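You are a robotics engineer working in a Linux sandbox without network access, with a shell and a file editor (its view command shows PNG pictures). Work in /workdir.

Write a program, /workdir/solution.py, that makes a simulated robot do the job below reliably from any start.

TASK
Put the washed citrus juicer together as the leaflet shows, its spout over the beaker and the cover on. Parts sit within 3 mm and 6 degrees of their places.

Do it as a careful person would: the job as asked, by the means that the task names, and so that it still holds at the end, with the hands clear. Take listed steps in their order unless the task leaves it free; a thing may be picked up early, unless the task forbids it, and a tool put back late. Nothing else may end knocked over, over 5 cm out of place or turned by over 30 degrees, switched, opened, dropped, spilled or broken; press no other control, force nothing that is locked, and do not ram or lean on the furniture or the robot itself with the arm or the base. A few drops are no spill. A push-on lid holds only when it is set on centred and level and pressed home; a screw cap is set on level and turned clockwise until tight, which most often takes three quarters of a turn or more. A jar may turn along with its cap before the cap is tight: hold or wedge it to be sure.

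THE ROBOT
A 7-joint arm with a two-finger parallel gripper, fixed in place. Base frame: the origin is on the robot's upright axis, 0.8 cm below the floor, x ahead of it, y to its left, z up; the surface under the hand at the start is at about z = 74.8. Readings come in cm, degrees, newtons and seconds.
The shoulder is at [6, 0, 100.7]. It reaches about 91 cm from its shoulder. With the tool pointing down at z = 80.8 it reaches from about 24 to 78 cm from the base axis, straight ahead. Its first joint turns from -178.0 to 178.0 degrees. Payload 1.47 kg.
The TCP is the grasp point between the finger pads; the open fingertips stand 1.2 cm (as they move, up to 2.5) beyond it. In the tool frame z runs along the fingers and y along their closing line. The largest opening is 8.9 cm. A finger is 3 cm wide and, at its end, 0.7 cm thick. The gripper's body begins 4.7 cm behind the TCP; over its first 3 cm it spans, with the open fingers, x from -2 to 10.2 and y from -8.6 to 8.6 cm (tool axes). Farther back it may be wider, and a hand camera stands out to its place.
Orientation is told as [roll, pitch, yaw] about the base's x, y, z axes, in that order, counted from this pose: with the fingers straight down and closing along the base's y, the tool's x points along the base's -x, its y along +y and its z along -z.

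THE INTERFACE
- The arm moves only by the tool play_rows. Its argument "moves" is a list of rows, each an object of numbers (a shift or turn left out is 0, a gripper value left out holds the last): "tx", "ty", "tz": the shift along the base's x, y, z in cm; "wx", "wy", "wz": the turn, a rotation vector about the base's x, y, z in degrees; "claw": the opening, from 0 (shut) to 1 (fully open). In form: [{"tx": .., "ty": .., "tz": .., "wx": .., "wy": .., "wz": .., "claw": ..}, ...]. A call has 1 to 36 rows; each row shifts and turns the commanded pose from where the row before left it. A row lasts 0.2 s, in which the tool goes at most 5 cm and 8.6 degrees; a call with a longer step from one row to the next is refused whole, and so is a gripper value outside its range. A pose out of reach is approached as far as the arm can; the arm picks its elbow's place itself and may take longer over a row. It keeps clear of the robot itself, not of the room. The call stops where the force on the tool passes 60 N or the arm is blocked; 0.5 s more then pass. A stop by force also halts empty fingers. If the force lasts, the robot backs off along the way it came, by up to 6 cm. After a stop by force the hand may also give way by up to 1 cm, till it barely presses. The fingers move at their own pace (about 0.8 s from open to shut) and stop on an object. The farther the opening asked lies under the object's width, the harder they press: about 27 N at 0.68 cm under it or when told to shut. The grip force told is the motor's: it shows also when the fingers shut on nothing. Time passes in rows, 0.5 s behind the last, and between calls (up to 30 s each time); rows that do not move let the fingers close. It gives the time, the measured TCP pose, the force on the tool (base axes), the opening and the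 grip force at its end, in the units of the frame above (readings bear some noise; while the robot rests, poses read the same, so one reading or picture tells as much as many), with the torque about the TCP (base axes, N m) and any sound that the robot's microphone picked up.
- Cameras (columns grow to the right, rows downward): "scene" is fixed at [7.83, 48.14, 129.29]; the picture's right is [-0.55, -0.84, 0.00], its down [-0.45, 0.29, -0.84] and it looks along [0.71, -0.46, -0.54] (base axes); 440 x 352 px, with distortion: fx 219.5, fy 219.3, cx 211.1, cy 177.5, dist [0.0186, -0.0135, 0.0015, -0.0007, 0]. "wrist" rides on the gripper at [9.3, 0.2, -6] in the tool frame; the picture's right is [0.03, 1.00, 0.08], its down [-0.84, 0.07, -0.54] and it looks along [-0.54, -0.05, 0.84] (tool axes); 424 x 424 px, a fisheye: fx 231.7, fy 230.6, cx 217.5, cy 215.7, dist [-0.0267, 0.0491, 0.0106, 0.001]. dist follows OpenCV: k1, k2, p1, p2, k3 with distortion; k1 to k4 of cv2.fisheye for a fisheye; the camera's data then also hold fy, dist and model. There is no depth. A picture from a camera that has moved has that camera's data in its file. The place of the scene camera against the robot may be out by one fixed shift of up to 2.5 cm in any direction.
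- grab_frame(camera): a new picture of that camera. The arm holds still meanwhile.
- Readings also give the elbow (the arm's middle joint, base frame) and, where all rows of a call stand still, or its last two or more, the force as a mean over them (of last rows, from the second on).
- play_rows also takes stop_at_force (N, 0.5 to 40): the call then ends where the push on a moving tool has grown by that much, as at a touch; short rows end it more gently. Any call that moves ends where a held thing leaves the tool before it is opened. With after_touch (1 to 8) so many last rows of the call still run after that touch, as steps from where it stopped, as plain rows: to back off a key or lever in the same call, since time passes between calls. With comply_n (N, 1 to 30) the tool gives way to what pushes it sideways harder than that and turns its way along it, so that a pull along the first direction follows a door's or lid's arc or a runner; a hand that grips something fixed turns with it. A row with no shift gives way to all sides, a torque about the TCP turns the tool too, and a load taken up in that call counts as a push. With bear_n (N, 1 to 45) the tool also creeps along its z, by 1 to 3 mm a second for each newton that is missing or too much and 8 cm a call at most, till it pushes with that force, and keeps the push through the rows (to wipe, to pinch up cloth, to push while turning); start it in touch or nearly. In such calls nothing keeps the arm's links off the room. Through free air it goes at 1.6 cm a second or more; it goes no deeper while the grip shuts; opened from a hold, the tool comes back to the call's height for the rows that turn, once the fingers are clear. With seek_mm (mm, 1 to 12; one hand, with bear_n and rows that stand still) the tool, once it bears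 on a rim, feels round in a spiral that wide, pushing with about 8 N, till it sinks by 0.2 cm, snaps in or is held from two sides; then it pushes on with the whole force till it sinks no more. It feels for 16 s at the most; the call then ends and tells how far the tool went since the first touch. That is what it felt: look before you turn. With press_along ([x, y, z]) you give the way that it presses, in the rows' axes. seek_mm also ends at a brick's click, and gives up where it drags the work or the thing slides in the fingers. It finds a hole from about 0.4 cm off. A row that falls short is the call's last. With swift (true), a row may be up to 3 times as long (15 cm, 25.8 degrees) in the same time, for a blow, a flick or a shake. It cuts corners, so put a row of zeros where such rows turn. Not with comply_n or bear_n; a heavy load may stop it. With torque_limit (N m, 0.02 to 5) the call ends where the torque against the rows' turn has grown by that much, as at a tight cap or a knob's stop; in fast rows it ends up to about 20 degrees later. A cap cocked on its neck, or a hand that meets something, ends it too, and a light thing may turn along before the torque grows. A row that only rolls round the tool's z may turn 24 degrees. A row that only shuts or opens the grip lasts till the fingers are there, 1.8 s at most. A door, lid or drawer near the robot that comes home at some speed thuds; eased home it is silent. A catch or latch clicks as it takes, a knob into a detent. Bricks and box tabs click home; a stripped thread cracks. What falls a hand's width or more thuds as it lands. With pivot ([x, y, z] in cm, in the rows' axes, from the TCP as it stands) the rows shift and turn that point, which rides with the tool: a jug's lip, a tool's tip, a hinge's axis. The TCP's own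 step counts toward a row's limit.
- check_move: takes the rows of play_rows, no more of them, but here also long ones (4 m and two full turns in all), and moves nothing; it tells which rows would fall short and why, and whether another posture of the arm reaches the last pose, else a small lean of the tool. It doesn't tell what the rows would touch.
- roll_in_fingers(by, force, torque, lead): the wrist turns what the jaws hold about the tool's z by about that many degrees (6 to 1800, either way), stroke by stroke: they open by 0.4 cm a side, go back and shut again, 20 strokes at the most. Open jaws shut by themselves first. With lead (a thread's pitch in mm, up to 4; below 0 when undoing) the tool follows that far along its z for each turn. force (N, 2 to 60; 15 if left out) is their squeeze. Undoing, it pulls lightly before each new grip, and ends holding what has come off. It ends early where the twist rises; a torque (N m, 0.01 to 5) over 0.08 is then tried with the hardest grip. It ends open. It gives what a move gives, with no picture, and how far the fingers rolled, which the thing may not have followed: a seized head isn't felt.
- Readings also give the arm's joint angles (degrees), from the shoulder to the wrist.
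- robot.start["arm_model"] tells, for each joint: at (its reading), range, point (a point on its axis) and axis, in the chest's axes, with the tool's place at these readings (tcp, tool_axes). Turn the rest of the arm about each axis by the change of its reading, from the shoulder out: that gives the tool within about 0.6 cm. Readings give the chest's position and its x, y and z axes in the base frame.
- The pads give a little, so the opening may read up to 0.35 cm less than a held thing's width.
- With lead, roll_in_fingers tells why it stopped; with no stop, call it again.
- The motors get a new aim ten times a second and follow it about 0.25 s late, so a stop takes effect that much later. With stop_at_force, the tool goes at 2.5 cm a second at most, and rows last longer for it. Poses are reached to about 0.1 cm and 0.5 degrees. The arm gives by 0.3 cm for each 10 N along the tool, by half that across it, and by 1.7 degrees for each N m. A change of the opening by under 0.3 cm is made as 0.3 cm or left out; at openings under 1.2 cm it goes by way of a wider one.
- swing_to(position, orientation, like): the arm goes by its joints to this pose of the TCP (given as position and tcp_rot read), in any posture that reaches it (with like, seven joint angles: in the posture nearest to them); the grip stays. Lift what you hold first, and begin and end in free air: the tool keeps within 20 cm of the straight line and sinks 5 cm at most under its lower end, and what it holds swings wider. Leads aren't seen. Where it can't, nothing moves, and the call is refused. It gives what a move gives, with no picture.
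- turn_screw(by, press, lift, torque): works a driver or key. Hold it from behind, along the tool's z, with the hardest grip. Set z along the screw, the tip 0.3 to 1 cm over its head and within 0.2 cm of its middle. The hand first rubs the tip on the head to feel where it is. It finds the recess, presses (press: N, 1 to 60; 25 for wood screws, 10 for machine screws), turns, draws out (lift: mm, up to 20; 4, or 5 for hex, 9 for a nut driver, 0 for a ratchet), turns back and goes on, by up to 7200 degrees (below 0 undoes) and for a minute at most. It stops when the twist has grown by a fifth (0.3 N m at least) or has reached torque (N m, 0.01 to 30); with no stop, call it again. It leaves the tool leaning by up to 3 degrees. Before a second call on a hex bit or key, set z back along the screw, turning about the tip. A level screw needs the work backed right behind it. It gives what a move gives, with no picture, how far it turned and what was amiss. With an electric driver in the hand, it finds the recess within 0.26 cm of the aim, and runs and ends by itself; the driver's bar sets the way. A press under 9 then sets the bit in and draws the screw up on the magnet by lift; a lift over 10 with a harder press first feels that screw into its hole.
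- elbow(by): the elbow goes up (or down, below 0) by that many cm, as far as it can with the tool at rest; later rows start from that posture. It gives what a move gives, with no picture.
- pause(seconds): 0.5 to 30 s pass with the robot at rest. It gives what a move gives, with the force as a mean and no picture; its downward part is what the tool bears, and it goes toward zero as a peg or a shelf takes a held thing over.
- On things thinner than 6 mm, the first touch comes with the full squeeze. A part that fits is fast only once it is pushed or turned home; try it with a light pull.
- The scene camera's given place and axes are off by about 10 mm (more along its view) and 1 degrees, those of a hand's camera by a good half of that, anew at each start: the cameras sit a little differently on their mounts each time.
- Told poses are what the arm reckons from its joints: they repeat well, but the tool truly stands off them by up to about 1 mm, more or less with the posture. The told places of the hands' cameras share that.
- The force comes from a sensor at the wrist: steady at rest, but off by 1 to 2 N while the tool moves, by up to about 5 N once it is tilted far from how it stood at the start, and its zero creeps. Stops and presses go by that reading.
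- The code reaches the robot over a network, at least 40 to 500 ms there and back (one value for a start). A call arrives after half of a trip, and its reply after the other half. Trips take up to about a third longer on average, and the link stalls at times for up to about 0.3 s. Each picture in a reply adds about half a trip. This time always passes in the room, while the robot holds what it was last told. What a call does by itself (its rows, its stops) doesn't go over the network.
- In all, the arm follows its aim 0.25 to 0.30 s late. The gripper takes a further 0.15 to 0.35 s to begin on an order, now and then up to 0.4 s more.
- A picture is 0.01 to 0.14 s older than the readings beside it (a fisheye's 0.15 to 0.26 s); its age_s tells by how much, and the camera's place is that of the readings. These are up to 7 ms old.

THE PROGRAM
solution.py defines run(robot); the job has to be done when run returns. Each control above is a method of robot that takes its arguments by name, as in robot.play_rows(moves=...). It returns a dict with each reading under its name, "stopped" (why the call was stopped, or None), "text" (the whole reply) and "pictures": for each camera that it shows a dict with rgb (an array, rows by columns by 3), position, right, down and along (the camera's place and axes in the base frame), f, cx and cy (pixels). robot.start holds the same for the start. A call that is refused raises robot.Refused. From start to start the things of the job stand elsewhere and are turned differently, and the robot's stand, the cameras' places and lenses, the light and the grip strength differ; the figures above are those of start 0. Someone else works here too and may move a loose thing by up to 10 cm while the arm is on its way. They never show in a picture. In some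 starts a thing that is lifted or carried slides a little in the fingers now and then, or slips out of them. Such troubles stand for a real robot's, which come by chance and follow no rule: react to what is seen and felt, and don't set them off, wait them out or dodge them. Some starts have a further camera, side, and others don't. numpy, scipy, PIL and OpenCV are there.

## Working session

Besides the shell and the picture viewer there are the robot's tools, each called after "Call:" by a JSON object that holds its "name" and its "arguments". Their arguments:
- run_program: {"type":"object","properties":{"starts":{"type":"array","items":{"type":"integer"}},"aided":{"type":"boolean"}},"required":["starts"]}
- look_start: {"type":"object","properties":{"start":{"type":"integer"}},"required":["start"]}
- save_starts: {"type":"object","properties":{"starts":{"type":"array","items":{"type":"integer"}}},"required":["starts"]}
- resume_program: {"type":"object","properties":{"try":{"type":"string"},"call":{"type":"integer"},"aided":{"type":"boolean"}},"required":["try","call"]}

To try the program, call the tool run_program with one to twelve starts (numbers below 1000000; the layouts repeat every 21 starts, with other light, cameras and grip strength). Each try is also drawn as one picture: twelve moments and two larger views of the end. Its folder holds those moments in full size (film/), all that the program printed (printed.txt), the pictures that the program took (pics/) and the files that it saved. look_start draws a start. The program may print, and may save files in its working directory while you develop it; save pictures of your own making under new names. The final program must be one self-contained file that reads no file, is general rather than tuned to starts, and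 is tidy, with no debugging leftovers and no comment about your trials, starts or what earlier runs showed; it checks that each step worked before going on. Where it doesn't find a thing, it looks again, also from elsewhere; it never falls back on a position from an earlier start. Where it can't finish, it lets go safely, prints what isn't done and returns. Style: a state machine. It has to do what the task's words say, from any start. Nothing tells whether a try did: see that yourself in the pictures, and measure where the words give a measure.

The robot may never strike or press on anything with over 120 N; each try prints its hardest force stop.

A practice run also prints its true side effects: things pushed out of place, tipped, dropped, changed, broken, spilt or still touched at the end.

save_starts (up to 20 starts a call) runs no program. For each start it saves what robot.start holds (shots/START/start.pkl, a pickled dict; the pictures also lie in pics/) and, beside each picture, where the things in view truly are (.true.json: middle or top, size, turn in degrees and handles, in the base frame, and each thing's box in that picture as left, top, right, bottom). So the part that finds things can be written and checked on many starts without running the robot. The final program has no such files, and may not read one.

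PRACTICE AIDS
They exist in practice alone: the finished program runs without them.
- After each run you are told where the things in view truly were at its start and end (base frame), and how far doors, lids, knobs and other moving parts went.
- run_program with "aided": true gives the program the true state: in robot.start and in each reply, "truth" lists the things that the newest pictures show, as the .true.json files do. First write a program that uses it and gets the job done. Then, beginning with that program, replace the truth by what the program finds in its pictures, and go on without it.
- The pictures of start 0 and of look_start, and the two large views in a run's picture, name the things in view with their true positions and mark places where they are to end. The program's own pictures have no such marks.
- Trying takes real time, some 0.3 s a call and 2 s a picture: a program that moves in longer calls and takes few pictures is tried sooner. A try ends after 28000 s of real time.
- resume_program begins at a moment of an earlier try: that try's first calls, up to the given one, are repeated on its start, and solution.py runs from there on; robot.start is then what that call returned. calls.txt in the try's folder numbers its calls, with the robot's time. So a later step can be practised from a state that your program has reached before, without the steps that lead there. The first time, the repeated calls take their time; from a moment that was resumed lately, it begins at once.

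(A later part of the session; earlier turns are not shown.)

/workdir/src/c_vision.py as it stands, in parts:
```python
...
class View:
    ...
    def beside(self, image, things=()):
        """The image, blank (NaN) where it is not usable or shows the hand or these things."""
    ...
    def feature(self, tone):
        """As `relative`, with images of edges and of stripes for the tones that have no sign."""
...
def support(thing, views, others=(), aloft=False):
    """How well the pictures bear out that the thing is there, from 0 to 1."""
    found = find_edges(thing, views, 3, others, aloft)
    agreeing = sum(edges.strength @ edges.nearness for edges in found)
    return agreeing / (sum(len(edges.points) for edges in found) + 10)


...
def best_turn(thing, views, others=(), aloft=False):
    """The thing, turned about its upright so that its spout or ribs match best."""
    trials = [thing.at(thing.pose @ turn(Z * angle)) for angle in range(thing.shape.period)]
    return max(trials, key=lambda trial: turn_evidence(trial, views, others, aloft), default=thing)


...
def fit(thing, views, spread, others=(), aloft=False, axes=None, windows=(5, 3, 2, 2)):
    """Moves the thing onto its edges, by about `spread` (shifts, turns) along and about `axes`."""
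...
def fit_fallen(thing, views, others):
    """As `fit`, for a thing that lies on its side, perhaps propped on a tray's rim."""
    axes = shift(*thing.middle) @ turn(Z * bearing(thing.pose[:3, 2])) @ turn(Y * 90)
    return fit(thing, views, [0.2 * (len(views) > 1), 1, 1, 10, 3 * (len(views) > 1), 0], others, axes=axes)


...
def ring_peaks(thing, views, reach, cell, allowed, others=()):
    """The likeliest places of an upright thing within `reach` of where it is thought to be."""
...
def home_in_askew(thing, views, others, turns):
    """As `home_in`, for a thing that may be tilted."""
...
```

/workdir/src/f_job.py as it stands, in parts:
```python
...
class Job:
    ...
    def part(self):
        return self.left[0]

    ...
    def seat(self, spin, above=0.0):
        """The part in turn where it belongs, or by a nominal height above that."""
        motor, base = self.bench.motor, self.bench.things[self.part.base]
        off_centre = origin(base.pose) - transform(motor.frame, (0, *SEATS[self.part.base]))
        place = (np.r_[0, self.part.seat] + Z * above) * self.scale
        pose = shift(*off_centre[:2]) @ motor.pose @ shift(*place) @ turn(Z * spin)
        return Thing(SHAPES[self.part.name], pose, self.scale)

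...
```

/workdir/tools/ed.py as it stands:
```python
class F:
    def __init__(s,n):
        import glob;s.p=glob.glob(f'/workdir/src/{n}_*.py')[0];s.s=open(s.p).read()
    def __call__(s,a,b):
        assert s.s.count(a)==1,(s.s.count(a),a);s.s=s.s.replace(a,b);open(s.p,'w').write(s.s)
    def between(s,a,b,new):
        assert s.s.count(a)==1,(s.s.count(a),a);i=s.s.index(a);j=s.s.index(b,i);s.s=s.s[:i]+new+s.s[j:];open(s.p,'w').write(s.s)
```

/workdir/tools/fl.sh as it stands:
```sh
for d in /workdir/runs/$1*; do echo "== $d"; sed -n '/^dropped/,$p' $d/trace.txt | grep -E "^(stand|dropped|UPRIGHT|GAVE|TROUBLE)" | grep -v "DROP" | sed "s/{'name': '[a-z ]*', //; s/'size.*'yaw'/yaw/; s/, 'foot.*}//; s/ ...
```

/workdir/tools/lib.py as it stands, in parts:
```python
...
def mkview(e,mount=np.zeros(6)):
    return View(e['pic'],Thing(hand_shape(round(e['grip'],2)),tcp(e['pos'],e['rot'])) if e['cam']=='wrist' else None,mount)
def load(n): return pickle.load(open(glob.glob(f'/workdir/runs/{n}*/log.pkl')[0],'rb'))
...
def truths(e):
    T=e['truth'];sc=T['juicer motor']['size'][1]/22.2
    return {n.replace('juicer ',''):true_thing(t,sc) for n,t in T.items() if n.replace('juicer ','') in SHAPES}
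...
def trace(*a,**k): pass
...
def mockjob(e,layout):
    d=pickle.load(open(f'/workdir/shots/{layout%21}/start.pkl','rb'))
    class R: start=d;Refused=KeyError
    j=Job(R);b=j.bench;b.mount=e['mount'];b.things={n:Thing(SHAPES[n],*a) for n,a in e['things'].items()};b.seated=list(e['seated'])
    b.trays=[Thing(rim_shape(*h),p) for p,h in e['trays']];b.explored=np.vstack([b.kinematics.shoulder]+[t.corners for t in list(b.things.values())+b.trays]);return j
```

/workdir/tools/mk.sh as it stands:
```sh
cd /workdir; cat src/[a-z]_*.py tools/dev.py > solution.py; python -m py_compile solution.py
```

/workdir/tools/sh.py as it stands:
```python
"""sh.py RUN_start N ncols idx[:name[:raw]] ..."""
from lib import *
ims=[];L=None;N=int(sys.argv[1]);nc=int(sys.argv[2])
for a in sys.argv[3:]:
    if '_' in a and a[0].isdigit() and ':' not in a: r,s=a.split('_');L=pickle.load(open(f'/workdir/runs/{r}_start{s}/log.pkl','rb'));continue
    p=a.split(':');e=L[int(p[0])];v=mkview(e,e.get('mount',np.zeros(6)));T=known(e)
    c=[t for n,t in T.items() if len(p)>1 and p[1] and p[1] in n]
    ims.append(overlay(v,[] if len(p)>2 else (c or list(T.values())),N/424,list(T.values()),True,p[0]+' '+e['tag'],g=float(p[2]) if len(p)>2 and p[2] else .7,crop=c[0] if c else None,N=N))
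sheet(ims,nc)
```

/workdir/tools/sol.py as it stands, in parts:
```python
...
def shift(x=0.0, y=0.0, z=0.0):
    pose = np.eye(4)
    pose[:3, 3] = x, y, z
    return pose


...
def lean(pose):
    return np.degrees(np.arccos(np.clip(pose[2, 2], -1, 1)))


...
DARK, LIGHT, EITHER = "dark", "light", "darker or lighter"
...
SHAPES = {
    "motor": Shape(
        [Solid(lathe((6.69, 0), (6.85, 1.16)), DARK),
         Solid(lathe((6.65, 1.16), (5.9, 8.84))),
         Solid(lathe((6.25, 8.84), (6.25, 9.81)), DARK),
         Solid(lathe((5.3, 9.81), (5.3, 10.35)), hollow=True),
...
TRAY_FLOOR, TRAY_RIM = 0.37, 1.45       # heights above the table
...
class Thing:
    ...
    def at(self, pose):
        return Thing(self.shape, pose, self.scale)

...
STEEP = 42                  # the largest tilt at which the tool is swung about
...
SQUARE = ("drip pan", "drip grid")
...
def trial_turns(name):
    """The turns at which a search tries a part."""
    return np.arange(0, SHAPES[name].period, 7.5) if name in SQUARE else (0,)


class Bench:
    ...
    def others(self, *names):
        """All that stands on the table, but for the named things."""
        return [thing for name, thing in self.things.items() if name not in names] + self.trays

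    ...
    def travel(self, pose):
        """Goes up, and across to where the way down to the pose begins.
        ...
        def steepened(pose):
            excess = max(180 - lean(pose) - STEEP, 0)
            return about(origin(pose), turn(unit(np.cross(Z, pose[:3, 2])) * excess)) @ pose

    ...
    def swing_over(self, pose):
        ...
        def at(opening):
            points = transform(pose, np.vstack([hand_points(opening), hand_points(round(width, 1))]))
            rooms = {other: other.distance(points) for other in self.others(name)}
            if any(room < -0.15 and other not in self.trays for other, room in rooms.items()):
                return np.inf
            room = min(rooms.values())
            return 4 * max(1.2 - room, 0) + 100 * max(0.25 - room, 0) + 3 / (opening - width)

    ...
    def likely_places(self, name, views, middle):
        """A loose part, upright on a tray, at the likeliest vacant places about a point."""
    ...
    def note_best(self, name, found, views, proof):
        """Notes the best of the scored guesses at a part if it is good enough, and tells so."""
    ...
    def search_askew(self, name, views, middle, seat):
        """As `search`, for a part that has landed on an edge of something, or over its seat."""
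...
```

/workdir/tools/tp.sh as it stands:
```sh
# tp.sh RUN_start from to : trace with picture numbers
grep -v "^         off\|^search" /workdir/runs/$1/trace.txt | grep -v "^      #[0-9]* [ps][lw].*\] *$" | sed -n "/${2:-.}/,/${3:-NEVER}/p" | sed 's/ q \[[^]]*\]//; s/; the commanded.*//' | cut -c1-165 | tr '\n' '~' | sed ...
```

```bash
cd /workdir && sh tools/fl.sh 041 | sed 's/centre: //; s#/workdir/runs/##' ; sh tools/tp.sh 041_start165 "STATE carry drip pan" "STATE find_part" 200 | head; grep -E "^search" runs/041_start165/trace.txt | sed -n 12,20p | cut -c1-150; grep -E "^search pulp" runs/041_start160/trace.txt | tail -2;  grep -E "^search juice bowl" runs/041_start168/trace.txt | sed -n 3,7p
```

```text
== 041_start159
dropped drip grid 1.0 [49.5, 37.8, 76.4], yaw: -19.0, tilt: 0
done drip grid
dropped pulp strainer 1.0 [53.2, 48.5, 86.3], yaw: 6.0, tilt: 0
done pulp strainer
dropped small reamer 0.5 [59.7, 37.8, 75.7], yaw: -79.0, tilt: 0
8 T plan_grasp there is no way to take the small reamer
== 041_start160
dropped juice bowl 1.0 [53.8, -7.6, 86.7], yaw: 79.0, tilt: 0
done juice bowl
dropped pulp strainer 1.0 [51.8, -7.4, 86.6], yaw: -35.0, tilt: 0
8 T plan_grasp there is no way to take the pulp strainer
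== 041_start161
dropped drip grid 1.0 [69.5, 5.6, 76.8], yaw: -52.0, tilt: 0
done drip grid
dropped drive shaft 1.0 [60.4, -1.7, 88.2], yaw: -112.0, tilt: 0
done drive shaft
dropped pulp strainer 0.0 [57.8, -20.2, 76.5], yaw: -164.0, tilt: 0
T take the pulp strainer is not where it was
done pulp strainer
dropped dust cover 1.0 [60.4, -1.5, 93.2], yaw: 24.0, tilt: 0
done dust cover
== 041_start162
dropped drive shaft 0.0 [56.2, 18.9, 76.8], yaw: -68.0, tilt: 0
done drive shaft
dropped juice bowl 1.0 [42.0, 37.5, 85.3], yaw: -72.0, tilt: 0
done juice bowl
dropped large reamer 1.0 [43.7, 38.1, 90.2], yaw: 107.0, tilt: 0
done large reamer
dropped dust cover 0.0 [78.5, 21.0, 77.4], yaw: -42.0, tilt: 0
done dust cover
== 041_start163
dropped drip pan 1.0 [68.0, -1.2, 75.7], yaw: -79.0, tilt: 0
done drip pan
dropped juice beaker 1.0 [69.4, -0.8, 78.8], yaw: -42.0, tilt: 0
done juice beaker
dropped pulp strainer 0.0 [47.4, -19.2, 75.6], yaw: 28.0, tilt: 8
done pulp strainer
dropped small reamer 1.0 [65.5, 10.5, 91.0], yaw: -163.0, tilt: 0
done small reamer
== 041_start164
dropped drip pan 1.0 [62.1, -11.1, 75.4], yaw: -11.0, tilt: 4
done drip pan
dropped pulp strainer 1.0 [64.6, 0.0, 86.0], yaw: -127.0, tilt: 0
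done pulp strainer
dropped large reamer 1.0 [64.6, 0.0, 91.2], yaw: -56.0, tilt: 0
done large reamer
dropped dust cover 1.0 [64.4, 0.0, 92.0], yaw: 84.0, tilt: 0
done dust cover
== 041_start165
== 041_start166
dropped drip grid 1.0 [48.7, -10.0, 76.5], yaw: 132.0, tilt: 0
done drip grid
dropped juice beaker 0.0 [63.4, 16.4, 77.4], yaw: -68.0, tilt: 0
done juice beaker
dropped juice bowl 0.0 [60.1, -37.5, 78.1], yaw: 168.0, tilt: 17
done juice bowl
dropped small reamer 0.0 [51.4, -25.7, 75.7], yaw: -23.0, tilt: 123
stand small reamer 4.2 1.1 tilt 0 width 3.8 5.8 [ 56.48 -32.75  75.78] 65
stand small reamer 4.3 0.9 tilt 53 width 3.8 5.8 [ 51.23 -42.21  76.88] 816
T put_back NOWAY
2 T carry the small reamer cannot be set down as it is held
done small reamer
== 041_start168
dropped drip pan 0.0 [52.1, 44.6, 76.0], yaw: -18.0, tilt: 0
done drip pan
T take the juice beaker is not where it was
done juice beaker
dropped drive shaft 0.5 [52.5, -16.4, 76.0], yaw: 22.0, tilt: 90
stand drive shaft 58.6 1.5 tilt 0 width 1.6 2.6 [49.54 33.65 76.12] 6
stand drive shaft 20.6 3.3 tilt 57 width 1.6 3.6 [51.98 30.18 78.62] 168
done drive shaft
dropped juice bowl 1.0 [48.5, 4.3, 89.7], yaw: -55.0, tilt: 63
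3 T find_part the juice bowl is not to be seen
== 041_start169
dropped juice beaker 1.0 [49.8, -3.0, 78.3], yaw: -111.0, tilt: 0
done juice beaker
dropped juice bowl 0.5 [60.7, 13.7, 76.8], yaw: -133.0, tilt: 8
done juice bowl
dropped large reamer 0.0 [64.5, -29.1, 76.1], yaw: 137.0, tilt: 0
done large reamer
dropped dust cover 0.5 [67.4, -14.6, 77.1], yaw: 66.0, tilt: 145
3 T find_part the dust cover is not to be seen
STATE carry drip pan
      #40 swing t82 [57.42, 25.29, 91.4] [0.1, 0.2, 173.3] F [1.7, -0.2, 1.6] T [-0.01, 0.19, -0.01] w 6.93 0.2 the held thing left the tool
TROUBLE carry the hand was stopped on its way across
STATE recover drip pan
[14] load [0.01 0.27 0.02] [-0.17 -0.01  1.33] | err [ 2.91  3.67 15.38] tool [ 2.44 -3.98] yaw -31.0 tilt 0/169
[15] moved drip grid 0.27 | err [ 0.12  0.16 -0.02] tool [ 0.1  -0.17] yaw -4.1 tilt 0/0
STATE find_part drip pan
search small reamer [0.6  0.3  0.26 0.24] | err [-6.5  42.03 -0.02] tool [-25.03 -30.57] yaw -20.0 tilt 0/0
search drive shaft [0.34 0.32 0.31] | err [26.37 70.29 -0.02] tool [-16.08 -72.62] yaw -18.0 tilt 0/0
search drive shaft [0.3  0.25 0.25 0.2 ] | err [30.89 44.24 -0.02] tool [ -0.23 -53.96] yaw -18.0 tilt 0/0
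search dust cover [0.74 0.36 0.28] | err [ 0.04 -0.05 -0.02] tool [0.04 0.01] yaw 0.0 tilt 0/0
search pulp strainer [0.89 0.11 0.08] | err [ 0.01 -0.03 -0.02] tool [0.01 0.02] yaw 0.0 tilt 0/0
search large reamer [0.84 0.23 0.17] | err [ 0.04  0.07 -0.02] tool [-0.01 -0.08] yaw -18.0 tilt 0/0
search drive shaft [0.82 0.36 0.26] | err [ 0.02  0.01 -0.02] tool [ 0.   -0.02] yaw -18.0 tilt 0/0
search drip pan [0.46 0.28 0.23] | err [-0.05  0.11 -0.02] tool [ 0.05 -0.1 ] yaw -2.0 tilt 0/169
search drip pan [0.34 0.32 0.32 0.31] | err [-15.15  27.3   -0.39] tool [ 11.83 -27.78] yaw -29.1 tilt 0/169
search pulp strainer []
search pulp strainer [0.73 0.66 0.62 0.54] | err [-0.11  0.07  2.05] tool [ 1.03 -0.11] yaw 0.0 tilt 3/0
search juice bowl [0.73 0.24 0.07] | err [0.01 0.15 0.06] tool [-0.   -0.15] yaw -171.0 tilt 0/0
search juice bowl [0.08 0.07 0.07] | err [-18.73  11.4   -4.71] tool [ -9.18 -20.46] yaw 56.0 tilt 0/63
search juice bowl [0.15 0.13 0.05 0.05] | err [18.11 22.33 -4.34] tool [21.43 -6.64] yaw 56.0 tilt 0/63
search juice bowl [0.26 0.23 0.22 0.2  0.13] | err [ 1.66 -0.29  4.76] tool [3.49 1.24] yaw -19.9 tilt 17/63
search juice bowl [0.11 0.11 0.09] | err [-9.62 40.86 -4.71] tool [ 25.27 -26.18] yaw 56.0 tilt 0/63
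```

```bash
cd /workdir && grep -E "^search small" runs/041_start159/trace.txt | tail -5; grep -n "no way there" -B6 runs/041_start166/trace.txt | grep -v "  off" | cut -c1-220; sh tools/tp.sh 041_start166 "no way there" "STATE take" 170 | head -40; export OMP_NUM_THREADS=1; python3 - <<'EOF'
import sys;sys.path.insert(0,'/workdir/tools')
from lib import *
L=load('041_start159');print([(i,e['tag']) for i,e in enumerate(L) if 'small' in e['tag']][:12])
L=load('041_start160');print([(i,e['tag']) for i,e in enumerate(L) if 'strainer' in e['tag']][:12])
EOF
```

```text
search small reamer [0.44 0.43 0.42 0.42 0.4 ] | err [-6.95  6.76 14.29] tool [ 2.25 -7.36] yaw 0.7 tilt 18/0
search small reamer [0.23 0.15 0.15] | err [-12.71  33.68   0.14] tool [30.33 -5.11] yaw 19.0 tilt 0/0
search small reamer [0.14 0.14 0.14 0.13] | err [-57.08  21.65   0.14] tool [ 28.51 -51.04] yaw 19.0 tilt 0/0
search small reamer [0.3  0.25 0.24 0.23 0.23] | err [-15.97  35.32   2.41] tool [33.49 -7.95] yaw -24.7 tilt 122/0
search small reamer [0.62 0.35 0.3 ] | err [-10.27  36.07   2.09] tool [32.89 -2.22] yaw 21.1 tilt 19/0
835-width small reamer -0.11
836-STATE put_back small reamer
837-      #407 play_ t782 [57.05, -32.18, 98.27] [-0.2, 53.4, 63.1] F [0.6, -0.2, -0.2] T [-0.02, 0.03, -0.07] w 3.65 16.4 q [-10, 32, -5, 82, -50, 84, 116]  
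839-      #408 play_ t783 [57.1, -32.17, 98.53] [-0.2, 42.0, 63.1] F [0.5, -0.6, -0.2] T [0.02, 0.03, -0.07] w 3.65 15.8 q [-15, 29, -3, 82, -41, 80, 110]  
841:TROUBLE put_back it found no way there; nothing moved
TROUBLE put_back it found no way there; nothing moved
STATE recover small reamer
[115] load [0.56 0.42 0.2 ] [-0.02  0.    0.  ] | err [-0.73 -1.46  3.49] tool [ 3.55 -0.01] yaw 16.9 tilt 113/111
STATE find_juicer small reamer
[116] [117] [118] refound 0.74 | err [-0.06  0.07  0.04] tool [-0.04  0.08] yaw -0.1 tilt 0/0
STATE carry small reamer
[119] load [0.63 0.65 0.3 ] [0.06 0.04 0.  ] | err [-0.65 -1.55  2.17] tool [1.69 0.02] yaw -21.5 tilt 71/69
TROUBLE carry the small reamer cannot be set down as it is held
STATE recover small reamer
[120] load [0.67 0.68 0.29] [ 0.01 -0.    0.  ] | err [-0.64 -1.55  2.17] tool [1.68 0.01] yaw -21.5 tilt 71/69
STATE find_juicer small reamer
[121] [122] [123] refound 0.73 | err [-0.06  0.07  0.04] tool [-0.04  0.08] yaw -0.1 tilt 0/0
STATE carry small reamer
[124] load [0.65 0.64 0.25] [-0.03 -0.01  0.  ] | err [-0.57 -1.56  2.16] tool [ 1.66 -0.06] yaw -21.5 tilt 71/69
TROUBLE carry the small reamer cannot be set down as it is held
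STATE recover small reamer
[125] load [0.65 0.67 0.24] [-0.  0.  0.] | err [-0.57 -1.55  2.16] tool [ 1.66 -0.06] yaw -21.5 tilt 71/69
STATE put_back small reamer
      #442 play_ t842 [51.6, -40.71, 77.84] [-31.5, -34.7, -75.6] F [0.3, -0.5, 1.0] T [0.01, 0.04, -0.08] w 3.65 16.4 stopped in row 8: TOUCH
STATE find_part small reamer
[126] [127] [128] STATE plan_grasp small reamer
plan small reamer 6.9 tilt 0 width 3.8 5.8
STATE approach small reamer
[129] track small reamer 0.7 [-0.13 -0.04  0.  ] | err [-0.17 -0.07  0.01] tool [-0.18  0.01] yaw -22.0 tilt 0/0
STATE take small reamer
[(66, '236 approach small reamer'), (67, '240 take small reamer'), (68, '243 take small reamer'), (69, '249 carry small reamer'), (70, '251 recover small reamer'), (71, '255 recover small reamer'), (72, '258 find_part small reamer'), (73, '261 find_part small reamer'), (74, '264 find_part small reamer'), (75, '267 find_part small reamer'), (76, '270 find_part small reamer'), (77, '273 find_part small reamer')]
[(57, '210 check_spout pulp strainer'), (58, '213 approach pulp strainer'), (59, '218 take pulp strainer'), (60, '221 take pulp strainer'), (61, '227 carry pulp strainer'), (62, '229 recover pulp strainer'), (63, '233 recover pulp strainer'), (64, '236 find_part pulp strainer'), (65, '239 find_part pulp strainer'), (66, '242 find_part pulp strainer'), (67, '246 recover pulp strainer'), (68, '250 recover pulp strainer')]
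```

```bash
cd /workdir && export OMP_NUM_THREADS=1; python3 tools/sh.py 424 3 041_159 72 73 74; grep -E "^search small" runs/041_start159/trace.txt | tail -8 | head -4
```

```text
search small reamer [0.42 0.15 0.12] | err [ 9.86 16.63  0.14] tool [  9.67 -15.66] yaw 19.0 tilt 0/0
search small reamer [0.42 0.28 0.1  0.09] | err [22.97  4.43  0.14] tool [19.79 -2.33] yaw 19.0 tilt 0/0
search small reamer [0.37 0.31 0.31 0.27 0.25] | err [ 8.93 16.48  2.26] tool [ 10.  -15.6] yaw 6.2 tilt 122/0
search small reamer [0.44 0.43 0.42 0.42 0.4 ] | err [-6.95  6.76 14.29] tool [ 2.25 -7.36] yaw 0.7 tilt 18/0
```

View /workdir/v/a.png

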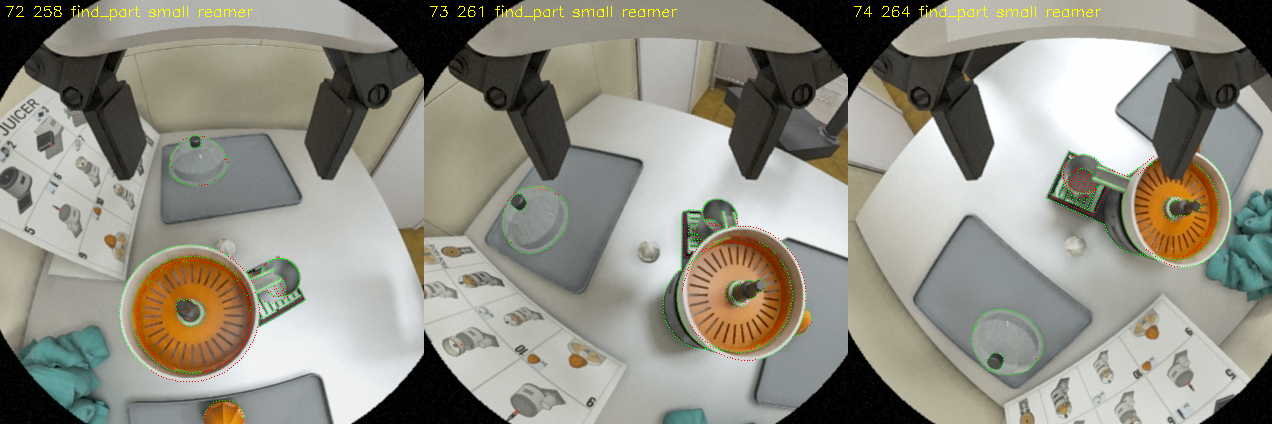

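```bash
cd /workdir && export OMP_NUM_THREADS=1; cat > /tmp/t4.py <<'EOF'
import sys,re;sys.path.insert(0,'/workdir/tools')
from lib import *
for f in sorted(glob.glob('runs/0[34]*/printed.txt')):
    if f[5:8] in('036','037','038','039'):continue
    for m in set(re.findall(r'(?:take|approach): the ([a-z ]+) (?:is not where it was|has moved)',open(f).read())):
        L=pickle.load(open(f.replace('printed.txt','log.pkl'),'rb'));T=[e['truth'][m] for e in L if m in e['truth']]
        t=next((t for t in T if norm(np.subtract(t['centre'],T[0]['centre']))>1),None)
        if t:print(f[5:17],m,np.subtract(t['centre'],T[0]['centre']),t['yaw']-T[0]['yaw'],t['tilt'])
EOF
python3 /tmp/t4.py; sed -n 1,74p src/c_vision.py | grep -v "^$" | tail -42
```

```text
033_start113 large reamer [-0.8 -6.5  0. ] 0.0 0
033_start116 drip grid [1.7 8.5 0. ] 0.0 0
034_start128 large reamer [-0.1  0.  21.6] 0.0 0
034_start128 drip pan [ 0.   0.  14.5] 0.0 0
034_start140 drip pan [ 0. -3.  0.] -1.0 0
035_start136 drip grid [2.2 9.3 0. ] -1.0 0
035_start145 drip grid [ 2.1 -4.7  0. ] -3.0 0
040_start147 drip grid [0.9 7.9 0. ] -1.0 0
040_start155 juice beaker [-7.7  2.1  0. ] 0.0 0
040_start156 drip grid [3.6 4.9 0. ] 2.0 0
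041_start161 drip pan [ 0.   0.  13.9] 0.0 1
041_start161 pulp strainer [-4.8 19.1  1. ] 6.0 0
041_start168 juice beaker [-6.  -1.9  0. ] -1.0 0
        """Corrects the told place of a hand camera by a motion in the tool frame."""
        self.pose = self.told
        if self.hand:
            self.pose = self.hand.pose @ motion(mount) @ inv(self.hand.pose) @ self.told
        self.eye = origin(self.pose)
    def project(self, points):
        x, y, z = np.moveaxis((points - self.eye) @ self.pose[:3, :3], -1, 0)
        k, radius = self.distortion, np.hypot(x, y) + 1e-9
        if self.fisheye:
            angle = np.arctan2(radius, z)
            spread = angle * np.polyval([k[3], k[2], k[1], k[0], 1], np.minimum(angle, 1.4) ** 2)
        else:
            slope = radius / np.maximum(z, 0.1 * radius)
            spread = slope * np.polyval([k[4], k[1], k[0], 1], np.minimum(slope, 1.4) ** 2)
        return np.stack([x, y], -1) * (spread / radius)[..., None] * self.focus + self.centre
    @cached_property
    def usable(self):
        """1 where the picture shows the room or the hand, 0 at its border and black corners."""
        rows, columns = np.indices(self.rgb.shape[:2])
        off_axis = norm((np.stack([columns, rows], -1) - self.centre) / self.focus, axis=-1)
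        return np.pad((off_axis < (1.06 if self.fisheye else 2))[4:-4, 4:-4], 4).astype(np.float32)
    def beside(self, image, things=()):
        """The image, blank (NaN) where it is not usable or shows the hand or these things."""
        mask = self.usable.copy()
        for thing in [*things, self.hand] if self.hand else things:
            for solid in thing.shape.solids:
                rim = transform(thing.frame, solid.silhouette(thing.locate(self.eye))[0])
                if len(rim):
                    cv2.fillPoly(mask, [self.project(rim).astype(np.int32)], 0)
        return np.where(cv2.erode(mask, np.ones((7, 7))) > 0, image, np.float32("nan"))
    @cached_property
    def light(self):
        return self.rgb.mean(axis=2) + 20
    @cached_property
    def orange(self):
        return self.rgb[..., 0] - self.rgb[..., 2]
    def channel(self, tone):
        """An image in which things of that tone are higher than what surrounds them."""
        image = self.orange if tone in (ORANGE, HOLE) else self.light
        return -image if tone in (DARK, HOLE) else image
    def relative(self, tone, blur):
        """As `channel`, but blurred and free of the exposure."""
```

```bash
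cd /workdir/tools && cat > /tmp/e1.py <<'EOF'
from ed import F
c=F('c');e=F('e');f=F('f')
c('''def ring_peaks(thing, views, reach, cell, allowed, others=()):''','''def ring_peaks(thing, views, reach, cell, allowed, others=(), aloft=False):''')
c('''        image = view.beside(view.feature(tone), others)''','''        image = view.beside(view.feature(EITHER if aloft and tone == LIGHT else tone), others)''')
e('''    def likely_places(self, name, views, middle):''','''    def likely_places(self, name, views, middle, reach=26, aloft=False):''')
e('''ring_peaks(sought, views, 26, 0.3, vacant, self.others())''','''ring_peaks(sought, views, reach, 0.3, vacant, self.others(), aloft)''')
e.between('''        others, guesses = self.others(), self.likely_places(name, views, middle)[:3]''','''    def search_fallen''','''        others = self.others()

        def scored(thing, bonus=0.0):
            return support(thing, views, others, aloft=True) + bonus, thing

        def above(thing, height):
            raised = thing.at(shift(z=height) @ thing.pose)
            return scored(home_in_askew(raised, views, others, trial_turns(name)))

        found = [above(guess, 0.4) for guess in self.likely_places(name, views, middle, 18, True)[:4]]
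        if norm((seat.middle - middle)[:2]) < 12:
            found += [above(seat, height) for height in range(4)]
            found.append(scored(fit(seat, views, [0.1, 0.1, 0, 0, 0, 3], others, aloft=True), 0.06))
        return self.note_best(name, found, views, SHAPES[name].proof)

''')
e.between('''        seen = fit(thing, [view], [0.5, 0.5, 0, 0, 0, 3 * (name in SQUARE)], others)''','''        trace("track"''','''        aloft = abs(thing.foot - self.table - TRAY_FLOOR) > 0.2
        seen = fit(thing, [view], [0.5, 0.5, 0, 0, 0, 3 * (name in SQUARE)], others, aloft)
        views = self.sightings[name] + [view]
        if thing.fallen:
            seen = fit_fallen(seen, [view], others)
        elif thing.shape.period and name not in SQUARE:
            seen = fit(best_turn(seen, views, others, aloft), views, [0, 0, 0, 0, 0, 3], others, aloft,
                       axes=seen.pose)
            seen = fit(seen, [view], [0.3, 0.3, 0, 0, 0, 0], others, aloft)
        closest = fit(seen, [view], [0.2, 0.2, 0.2, 0, 0, 0], others, aloft, windows=(3, 2))
        score = max(support(closest, [view], others, aloft) for aloft in (False, True))
''')
e('''            if clear and support(seen, clear, others) < 0.6 * thing.shape.check:''','''            if clear and support(seen, clear, others, self.off_tray(thing)) < 0.6 * thing.shape.check:''')
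e('''        aloft = abs(thing.foot - self.table - TRAY_FLOOR) > 0.2
''','''        aloft = self.off_tray(thing)
''')
e('''            self.things[name] = thing if name in SQUARE else best_turn(thing, views, self.others())
            self.sightings[name] = list(views)''','''            if name not in SQUARE:
                thing = best_turn(thing, views, self.others(), self.off_tray(thing))
            self.things[name], self.sightings[name] = thing, list(views)''')
e('''    def resting(self''','''    def off_tray(self, thing):
        return abs(thing.foot - self.table - TRAY_FLOOR) > 0.2

    def resting(self''')
e('''    def travel(self, pose):''','''    def travel(self, pose, steep=STEEP):''')
e('''max(180 - lean(pose) - STEEP, 0)''','''max(180 - lean(pose) - steep, 0)''')
e('''        if 180 - lean(self.arm.aim) > STEEP + 1:''','''        if 180 - lean(self.arm.aim) > steep + 1:''')
e('''        self.swing_over(steepened(pose))
        if 180 - lean(pose) > STEEP + 1:''','''        try:
            self.swing_over(steepened(pose))
        except self.arm.robot.Refused:
            if not steep:
                raise
            return self.travel(pose, steep=0)
        if 180 - lean(pose) > steep + 1:''')
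f('''bench.things and (self.resting_place is not None or self.troubles > 2):''','''bench.things and place is self.last_seen:''')
f('''        if np.isinf(least):
''','''        if np.isinf(least):
            bench.things.pop(part.name)
''')
f('''            if arm.squeezing and seen and self.troubles % 3 and not giving_up:''','''            if arm.squeezing and seen and self.troubles % 3 and not (giving_up or self.standing_up):''')
f('''        return self.plan_stand_up if thing.fallen else self.plan_grasp''','''        self.standing_up = thing.fallen
        return self.plan_stand_up if thing.fallen else self.plan_grasp''')
f('''        self.grasp, self.spin = None, 0
''','''        self.grasp, self.spin = None, 0
        self.standing_up = False            # whether the part is taken only to be set upright
''')
EOF
PYTHONPATH=. python3 /tmp/e1.py && cd .. && cat > /tmp/t3.py <<'EOF'
import sys;sys.path.insert(0,'/workdir/tools')
from lib import *
from multiprocessing import Pool
def one(a):
    r,i=a;L=load(r);e=L[i+2];n=e['tag'].split('find_part ')[1];j=mockjob(e,0);b=j.bench;out=[]
    sol.trace=lambda *a,**k:out.append((a[2],k['thing'][1]))
    views=[mkview(x,b.mount) for x in L[i:i+3]];t=e['truth'][n];mid=np.array(L[i-1]['pos'])
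    b.search_askew(n,views,mid,j.seat(0));s,th=out[0]
    return r,n,s,th.middle-t['centre'],round(lean(th.pose)),t['tilt'],'seat' if norm(th.middle-j.seat(0).middle)<.45 and lean(th.pose)<4 else ''
J=[]
for r in ['040_start151']+['041_start%d'%s for s in (159,160,161,162,163,164,165,166,168,169)]:
    L=load(r);seen=set()
    for i,e in enumerate(L[:-2]):
        if 'find_part' in e['tag'] and 'recover' in L[i-1]['tag'] and 'recover' in L[i-2]['tag'] and e['tag'].split(' ',1)[1] not in seen:J.append((r,i));seen.add(e['tag'].split(' ',1)[1])
for x in Pool(4).map(one,J):print(*x)
EOF
OMP_NUM_THREADS=1 python3 /tmp/t3.py
```

```text
040_start151 drip grid [0.92 0.92 0.92 0.79 0.48] [ 0.05 -0.09 -0.2 ] 1 0 
041_start159 drip grid [1.02 0.96 0.96 0.83 0.29] [-0.01 -0.01  0.04] 0 0 seat
041_start159 pulp strainer [0.77 0.75 0.57 0.53 0.53] [ 0.02  0.02 -0.11] 2 0 seat
041_start159 small reamer [0.5  0.47 0.44 0.41] [13.82 13.77  1.51] 21 0 
041_start160 juice bowl [0.71 0.63 0.62 0.35 0.34] [-2.03  0.3  -0.  ] 0 0 seat
041_start160 pulp strainer [0.77 0.73 0.66 0.48 0.48] [-0.07  0.08 -0.06] 0 0 seat
041_start161 drip grid [1.   0.95 0.95 0.64 0.61] [ 0.08  0.05 -0.07] 0 0 seat
041_start161 drive shaft [0.8  0.75 0.75 0.74 0.56] [ 0.    0.02 -0.08] 0 0 seat
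041_start161 pulp strainer [0.95 0.94 0.94 0.1 ] [ 0.09  0.01 -0.07] 1 0 
041_start161 dust cover [0.63 0.59 0.37 0.25 0.21] [ 0.05  0.03 -0.17] 0 0 seat
041_start162 drive shaft [0.71 0.44 0.3  0.21] [ 0.01  0.02 -0.1 ] 1 0 
041_start162 juice bowl [0.78 0.73 0.72 0.41 0.38] [1.77 0.68 0.05] 0 0 seat
041_start162 large reamer [0.79 0.74 0.74 0.37 0.35] [ 0.01 -0.01 -0.04] 0 0 seat
041_start162 dust cover [0.81 0.38 0.36 0.32] [ 0.06  0.   -0.17] 1 0 
041_start163 drip pan [0.81 0.81 0.81 0.8  0.68] [-0.05  0.01 -0.2 ] 4 0 
041_start163 juice beaker [0.8  0.76 0.75 0.57 0.47] [ 0.01  0.02 -0.06] 0 0 seat
041_start163 pulp strainer [0.92 0.92 0.19 0.17] [-0.01  0.07  0.03] 7 8 
041_start163 small reamer [0.84 0.79 0.79 0.44 0.44] [-0.05  0.07 -0.04] 0 0 seat
041_start164 drip pan [0.7  0.7  0.7  0.7  0.59] [ 0.09 -0.22 -0.39] 0 4 seat
041_start164 pulp strainer [0.79 0.75 0.62 0.54 0.54] [ 0.06 -0.04 -0.21] 0 0 seat
041_start164 large reamer [0.83 0.77 0.77 0.32 0.32] [ 0.05 -0.09 -0.08] 0 0 seat
041_start164 dust cover [0.6  0.6  0.6  0.34 0.29] [ 0.02 -0.07  0.  ] 0 0 seat
041_start165 drip pan [0.6  0.35 0.22 0.2 ] [ 0.07 -0.02 -0.15] 10 169 
041_start166 drip grid [1.02 0.96 0.96 0.77 0.77] [-0.05  0.05 -0.06] 0 0 seat
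041_start166 juice beaker [0.83 0.39 0.32 0.29] [-0.    0.05 -0.09] 1 0 
041_start166 juice bowl [0.3  0.26 0.22 0.22] [22.07 -6.58 -0.96] 9 17 
041_start166 small reamer [0.75 0.75 0.6  0.15] [ 0.94 -0.27  1.24] 22 123 
041_start168 drip pan [0.95 0.95 0.52 0.3 ] [ 0.04  0.13 -0.27] 1 0 
041_start168 drive shaft [0.5  0.49 0.38 0.37 0.34] [ 1.8  17.04  3.08] 10 90 
041_start168 juice bowl [0.26 0.23 0.22 0.21 0.2 ] [ 2.52  0.72 -3.02] 17 63 
041_start169 juice beaker [0.72 0.64 0.59 0.5  0.41] [-0.08 -0.01 -0.06] 0 0 
041_start169 juice bowl [0.71 0.71 0.37 0.34 0.34] [ 1.38 -1.34  0.19] 8 8 
041_start169 large reamer [0.85 0.21 0.15] [ 0.24  0.09 -0.16] 10 0 
041_start169 dust cover [0.33 0.28 0.27 0.16] [ 15.31 -18.57   1.1 ] 22 145 
```

```bash
cd /workdir && cat > /tmp/t5.py <<'EOF'
import sys;sys.path.insert(0,'/workdir/tools')
from lib import *
L=load('041_start159');i=72;e=L[i+2];n='small reamer';j=mockjob(e,0);b=j.bench
views=[mkview(x,b.mount) for x in L[i:i+3]];t=truths(e)[n];mid=np.array(L[i-1]['pos'])
print(mid,t.middle,[(g.middle-t.middle)[:2] for g in b.likely_places(n,views,mid,18,True)[:12]])
f=fit(t,views,[.3,.3,0,0,0,0],b.others(),True);print(support(f,views,b.others(),True),[support(f,[v],b.others(),True) for v in views])
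L=load('041_start166');n='juice bowl';i=[i for i,e in enumerate(L) if 'find_part juice bowl' in e['tag']][0];e=L[i+2];j=mockjob(e,0);b=j.bench
views=[mkview(x,b.mount) for x in L[i:i+3]];t=truths(e)[n];mid=np.array(L[i-1]['pos'])
for a in (False,True):print(mid,t.middle,[(g.middle-t.middle)[:2] for g in b.likely_places(n,views,mid,18,a)[:6]])
EOF
OMP_NUM_THREADS=1 python3 /tmp/t5.py
```

```text
[59.47 37.4  96.28] [59.7 37.8 75.6] [array([0.07, 0.5 ]), array([14.77, 14.6 ]), array([17.77,  6.5 ]), array([-16.73,  16.1 ]), array([-17.93,  14.3 ]), array([15.67,  2.  ]), array([12.37, 14.6 ]), array([0.37, 7.1 ]), array([13.57,  3.5 ]), array([15.37,  8.3 ]), array([ 9.97, 14.6 ]), array([13.87, 12.2 ])]
0.6672117325341749 [np.float64(0.5316764111085026), np.float64(0.6472206279208316), np.float64(0.5577058111451532)]
[ 61.23 -39.04  99.75] [ 59.68 -39.48  75.88] [array([10.55, 10.34]), array([10.25,  7.04]), array([17.45, -4.96]), array([19.25, -7.06]), array([ 14.15, -13.36]), array([14.45, -1.36])]
[ 61.23 -39.04  99.75] [ 59.68 -39.48  75.88] [array([ 14.15, -10.36]), array([19.55,  5.84]), array([19.55, -2.86]), array([17.45, -1.66]), array([19.55, 15.44]), array([ 3.05, -3.76])]
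```

```bash
cd /workdir/tools && cat > /tmp/e1.py <<'EOF'
from ed import F
c=F('c');e=F('e');f=F('f')
e('''        found = [above(guess, 0.4) for guess in self.likely_places(name, views, middle, 18, True)[:4]]
''','''        found = []
        for guess in self.likely_places(name, views, middle, 18, aloft=True)[:4]:
            level = fit(self.resting(guess, guess.middle), views, [1, 1, 0, 0, 0, 0], others, aloft=True)
            found += [scored(level, 0.03), above(guess, 0.4)]
''')
e('''for a part that has landed on an edge of something, or over its seat.''','''for a part that has landed on the bare table, on an edge or over its seat.''')
f('''        if lost and norm(thing.middle - self.seat(0).middle) < 0.45 and lean(thing.pose) < 4:
            return self.inspect''','''        seems_home = norm(thing.middle - self.seat(0).middle) < 0.45 and lean(thing.pose) < 4
        if lost and seems_home and self.part.name not in ("drip pan", "drive shaft"):
            return self.inspect             # it fell into its seat; those two have to be felt home''')
EOF
PYTHONPATH=. python3 /tmp/e1.py && cd .. && OMP_NUM_THREADS=1 python3 /tmp/t3.py | awk '/159|165|166|168|169/' ; sh tools/mk.sh
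```

```text
041_start159 drip grid [1.02 0.96 0.96 0.83 0.29] [-0.01 -0.01  0.04] 0 0 seat
041_start159 pulp strainer [0.77 0.75 0.57 0.53 0.53] [ 0.02  0.02 -0.11] 2 0 seat
041_start159 small reamer [0.63 0.5  0.47 0.44 0.41] [-0.02  0.04  0.03] 0 0 
041_start165 drip pan [0.6  0.35 0.24 0.22 0.2 ] [ 0.07 -0.02 -0.15] 10 169 
041_start166 drip grid [1.02 0.96 0.96 0.77 0.77] [-0.05  0.05 -0.06] 0 0 seat
041_start166 juice beaker [0.86 0.83 0.39 0.32 0.29] [ 0.02  0.03 -0.06] 0 0 
041_start166 juice bowl [0.3  0.26 0.23 0.22 0.22] [22.07 -6.58 -0.96] 9 17 
041_start166 small reamer [0.75 0.75 0.6  0.28 0.28] [ 0.94 -0.27  1.24] 22 123 
041_start168 drip pan [0.95 0.95 0.52 0.3  0.28] [ 0.04  0.13 -0.27] 1 0 
041_start168 drive shaft [0.5  0.49 0.38 0.37 0.34] [ 1.8  17.04  3.08] 10 90 
041_start168 juice bowl [0.26 0.23 0.22 0.21 0.2 ] [ 2.52  0.72 -3.02] 17 63 
041_start169 juice beaker [0.72 0.64 0.59 0.5  0.41] [-0.08 -0.01 -0.06] 0 0 
041_start169 juice bowl [0.71 0.71 0.5  0.37 0.34] [ 1.38 -1.34  0.19] 8 8 
041_start169 large reamer [0.86 0.85 0.21 0.15 0.15] [-0.02 -0.04 -0.07] 0 0 
041_start169 dust cover [0.38 0.33 0.28 0.27 0.26] [ 12.94 -22.48   0.05] 0 145 
```

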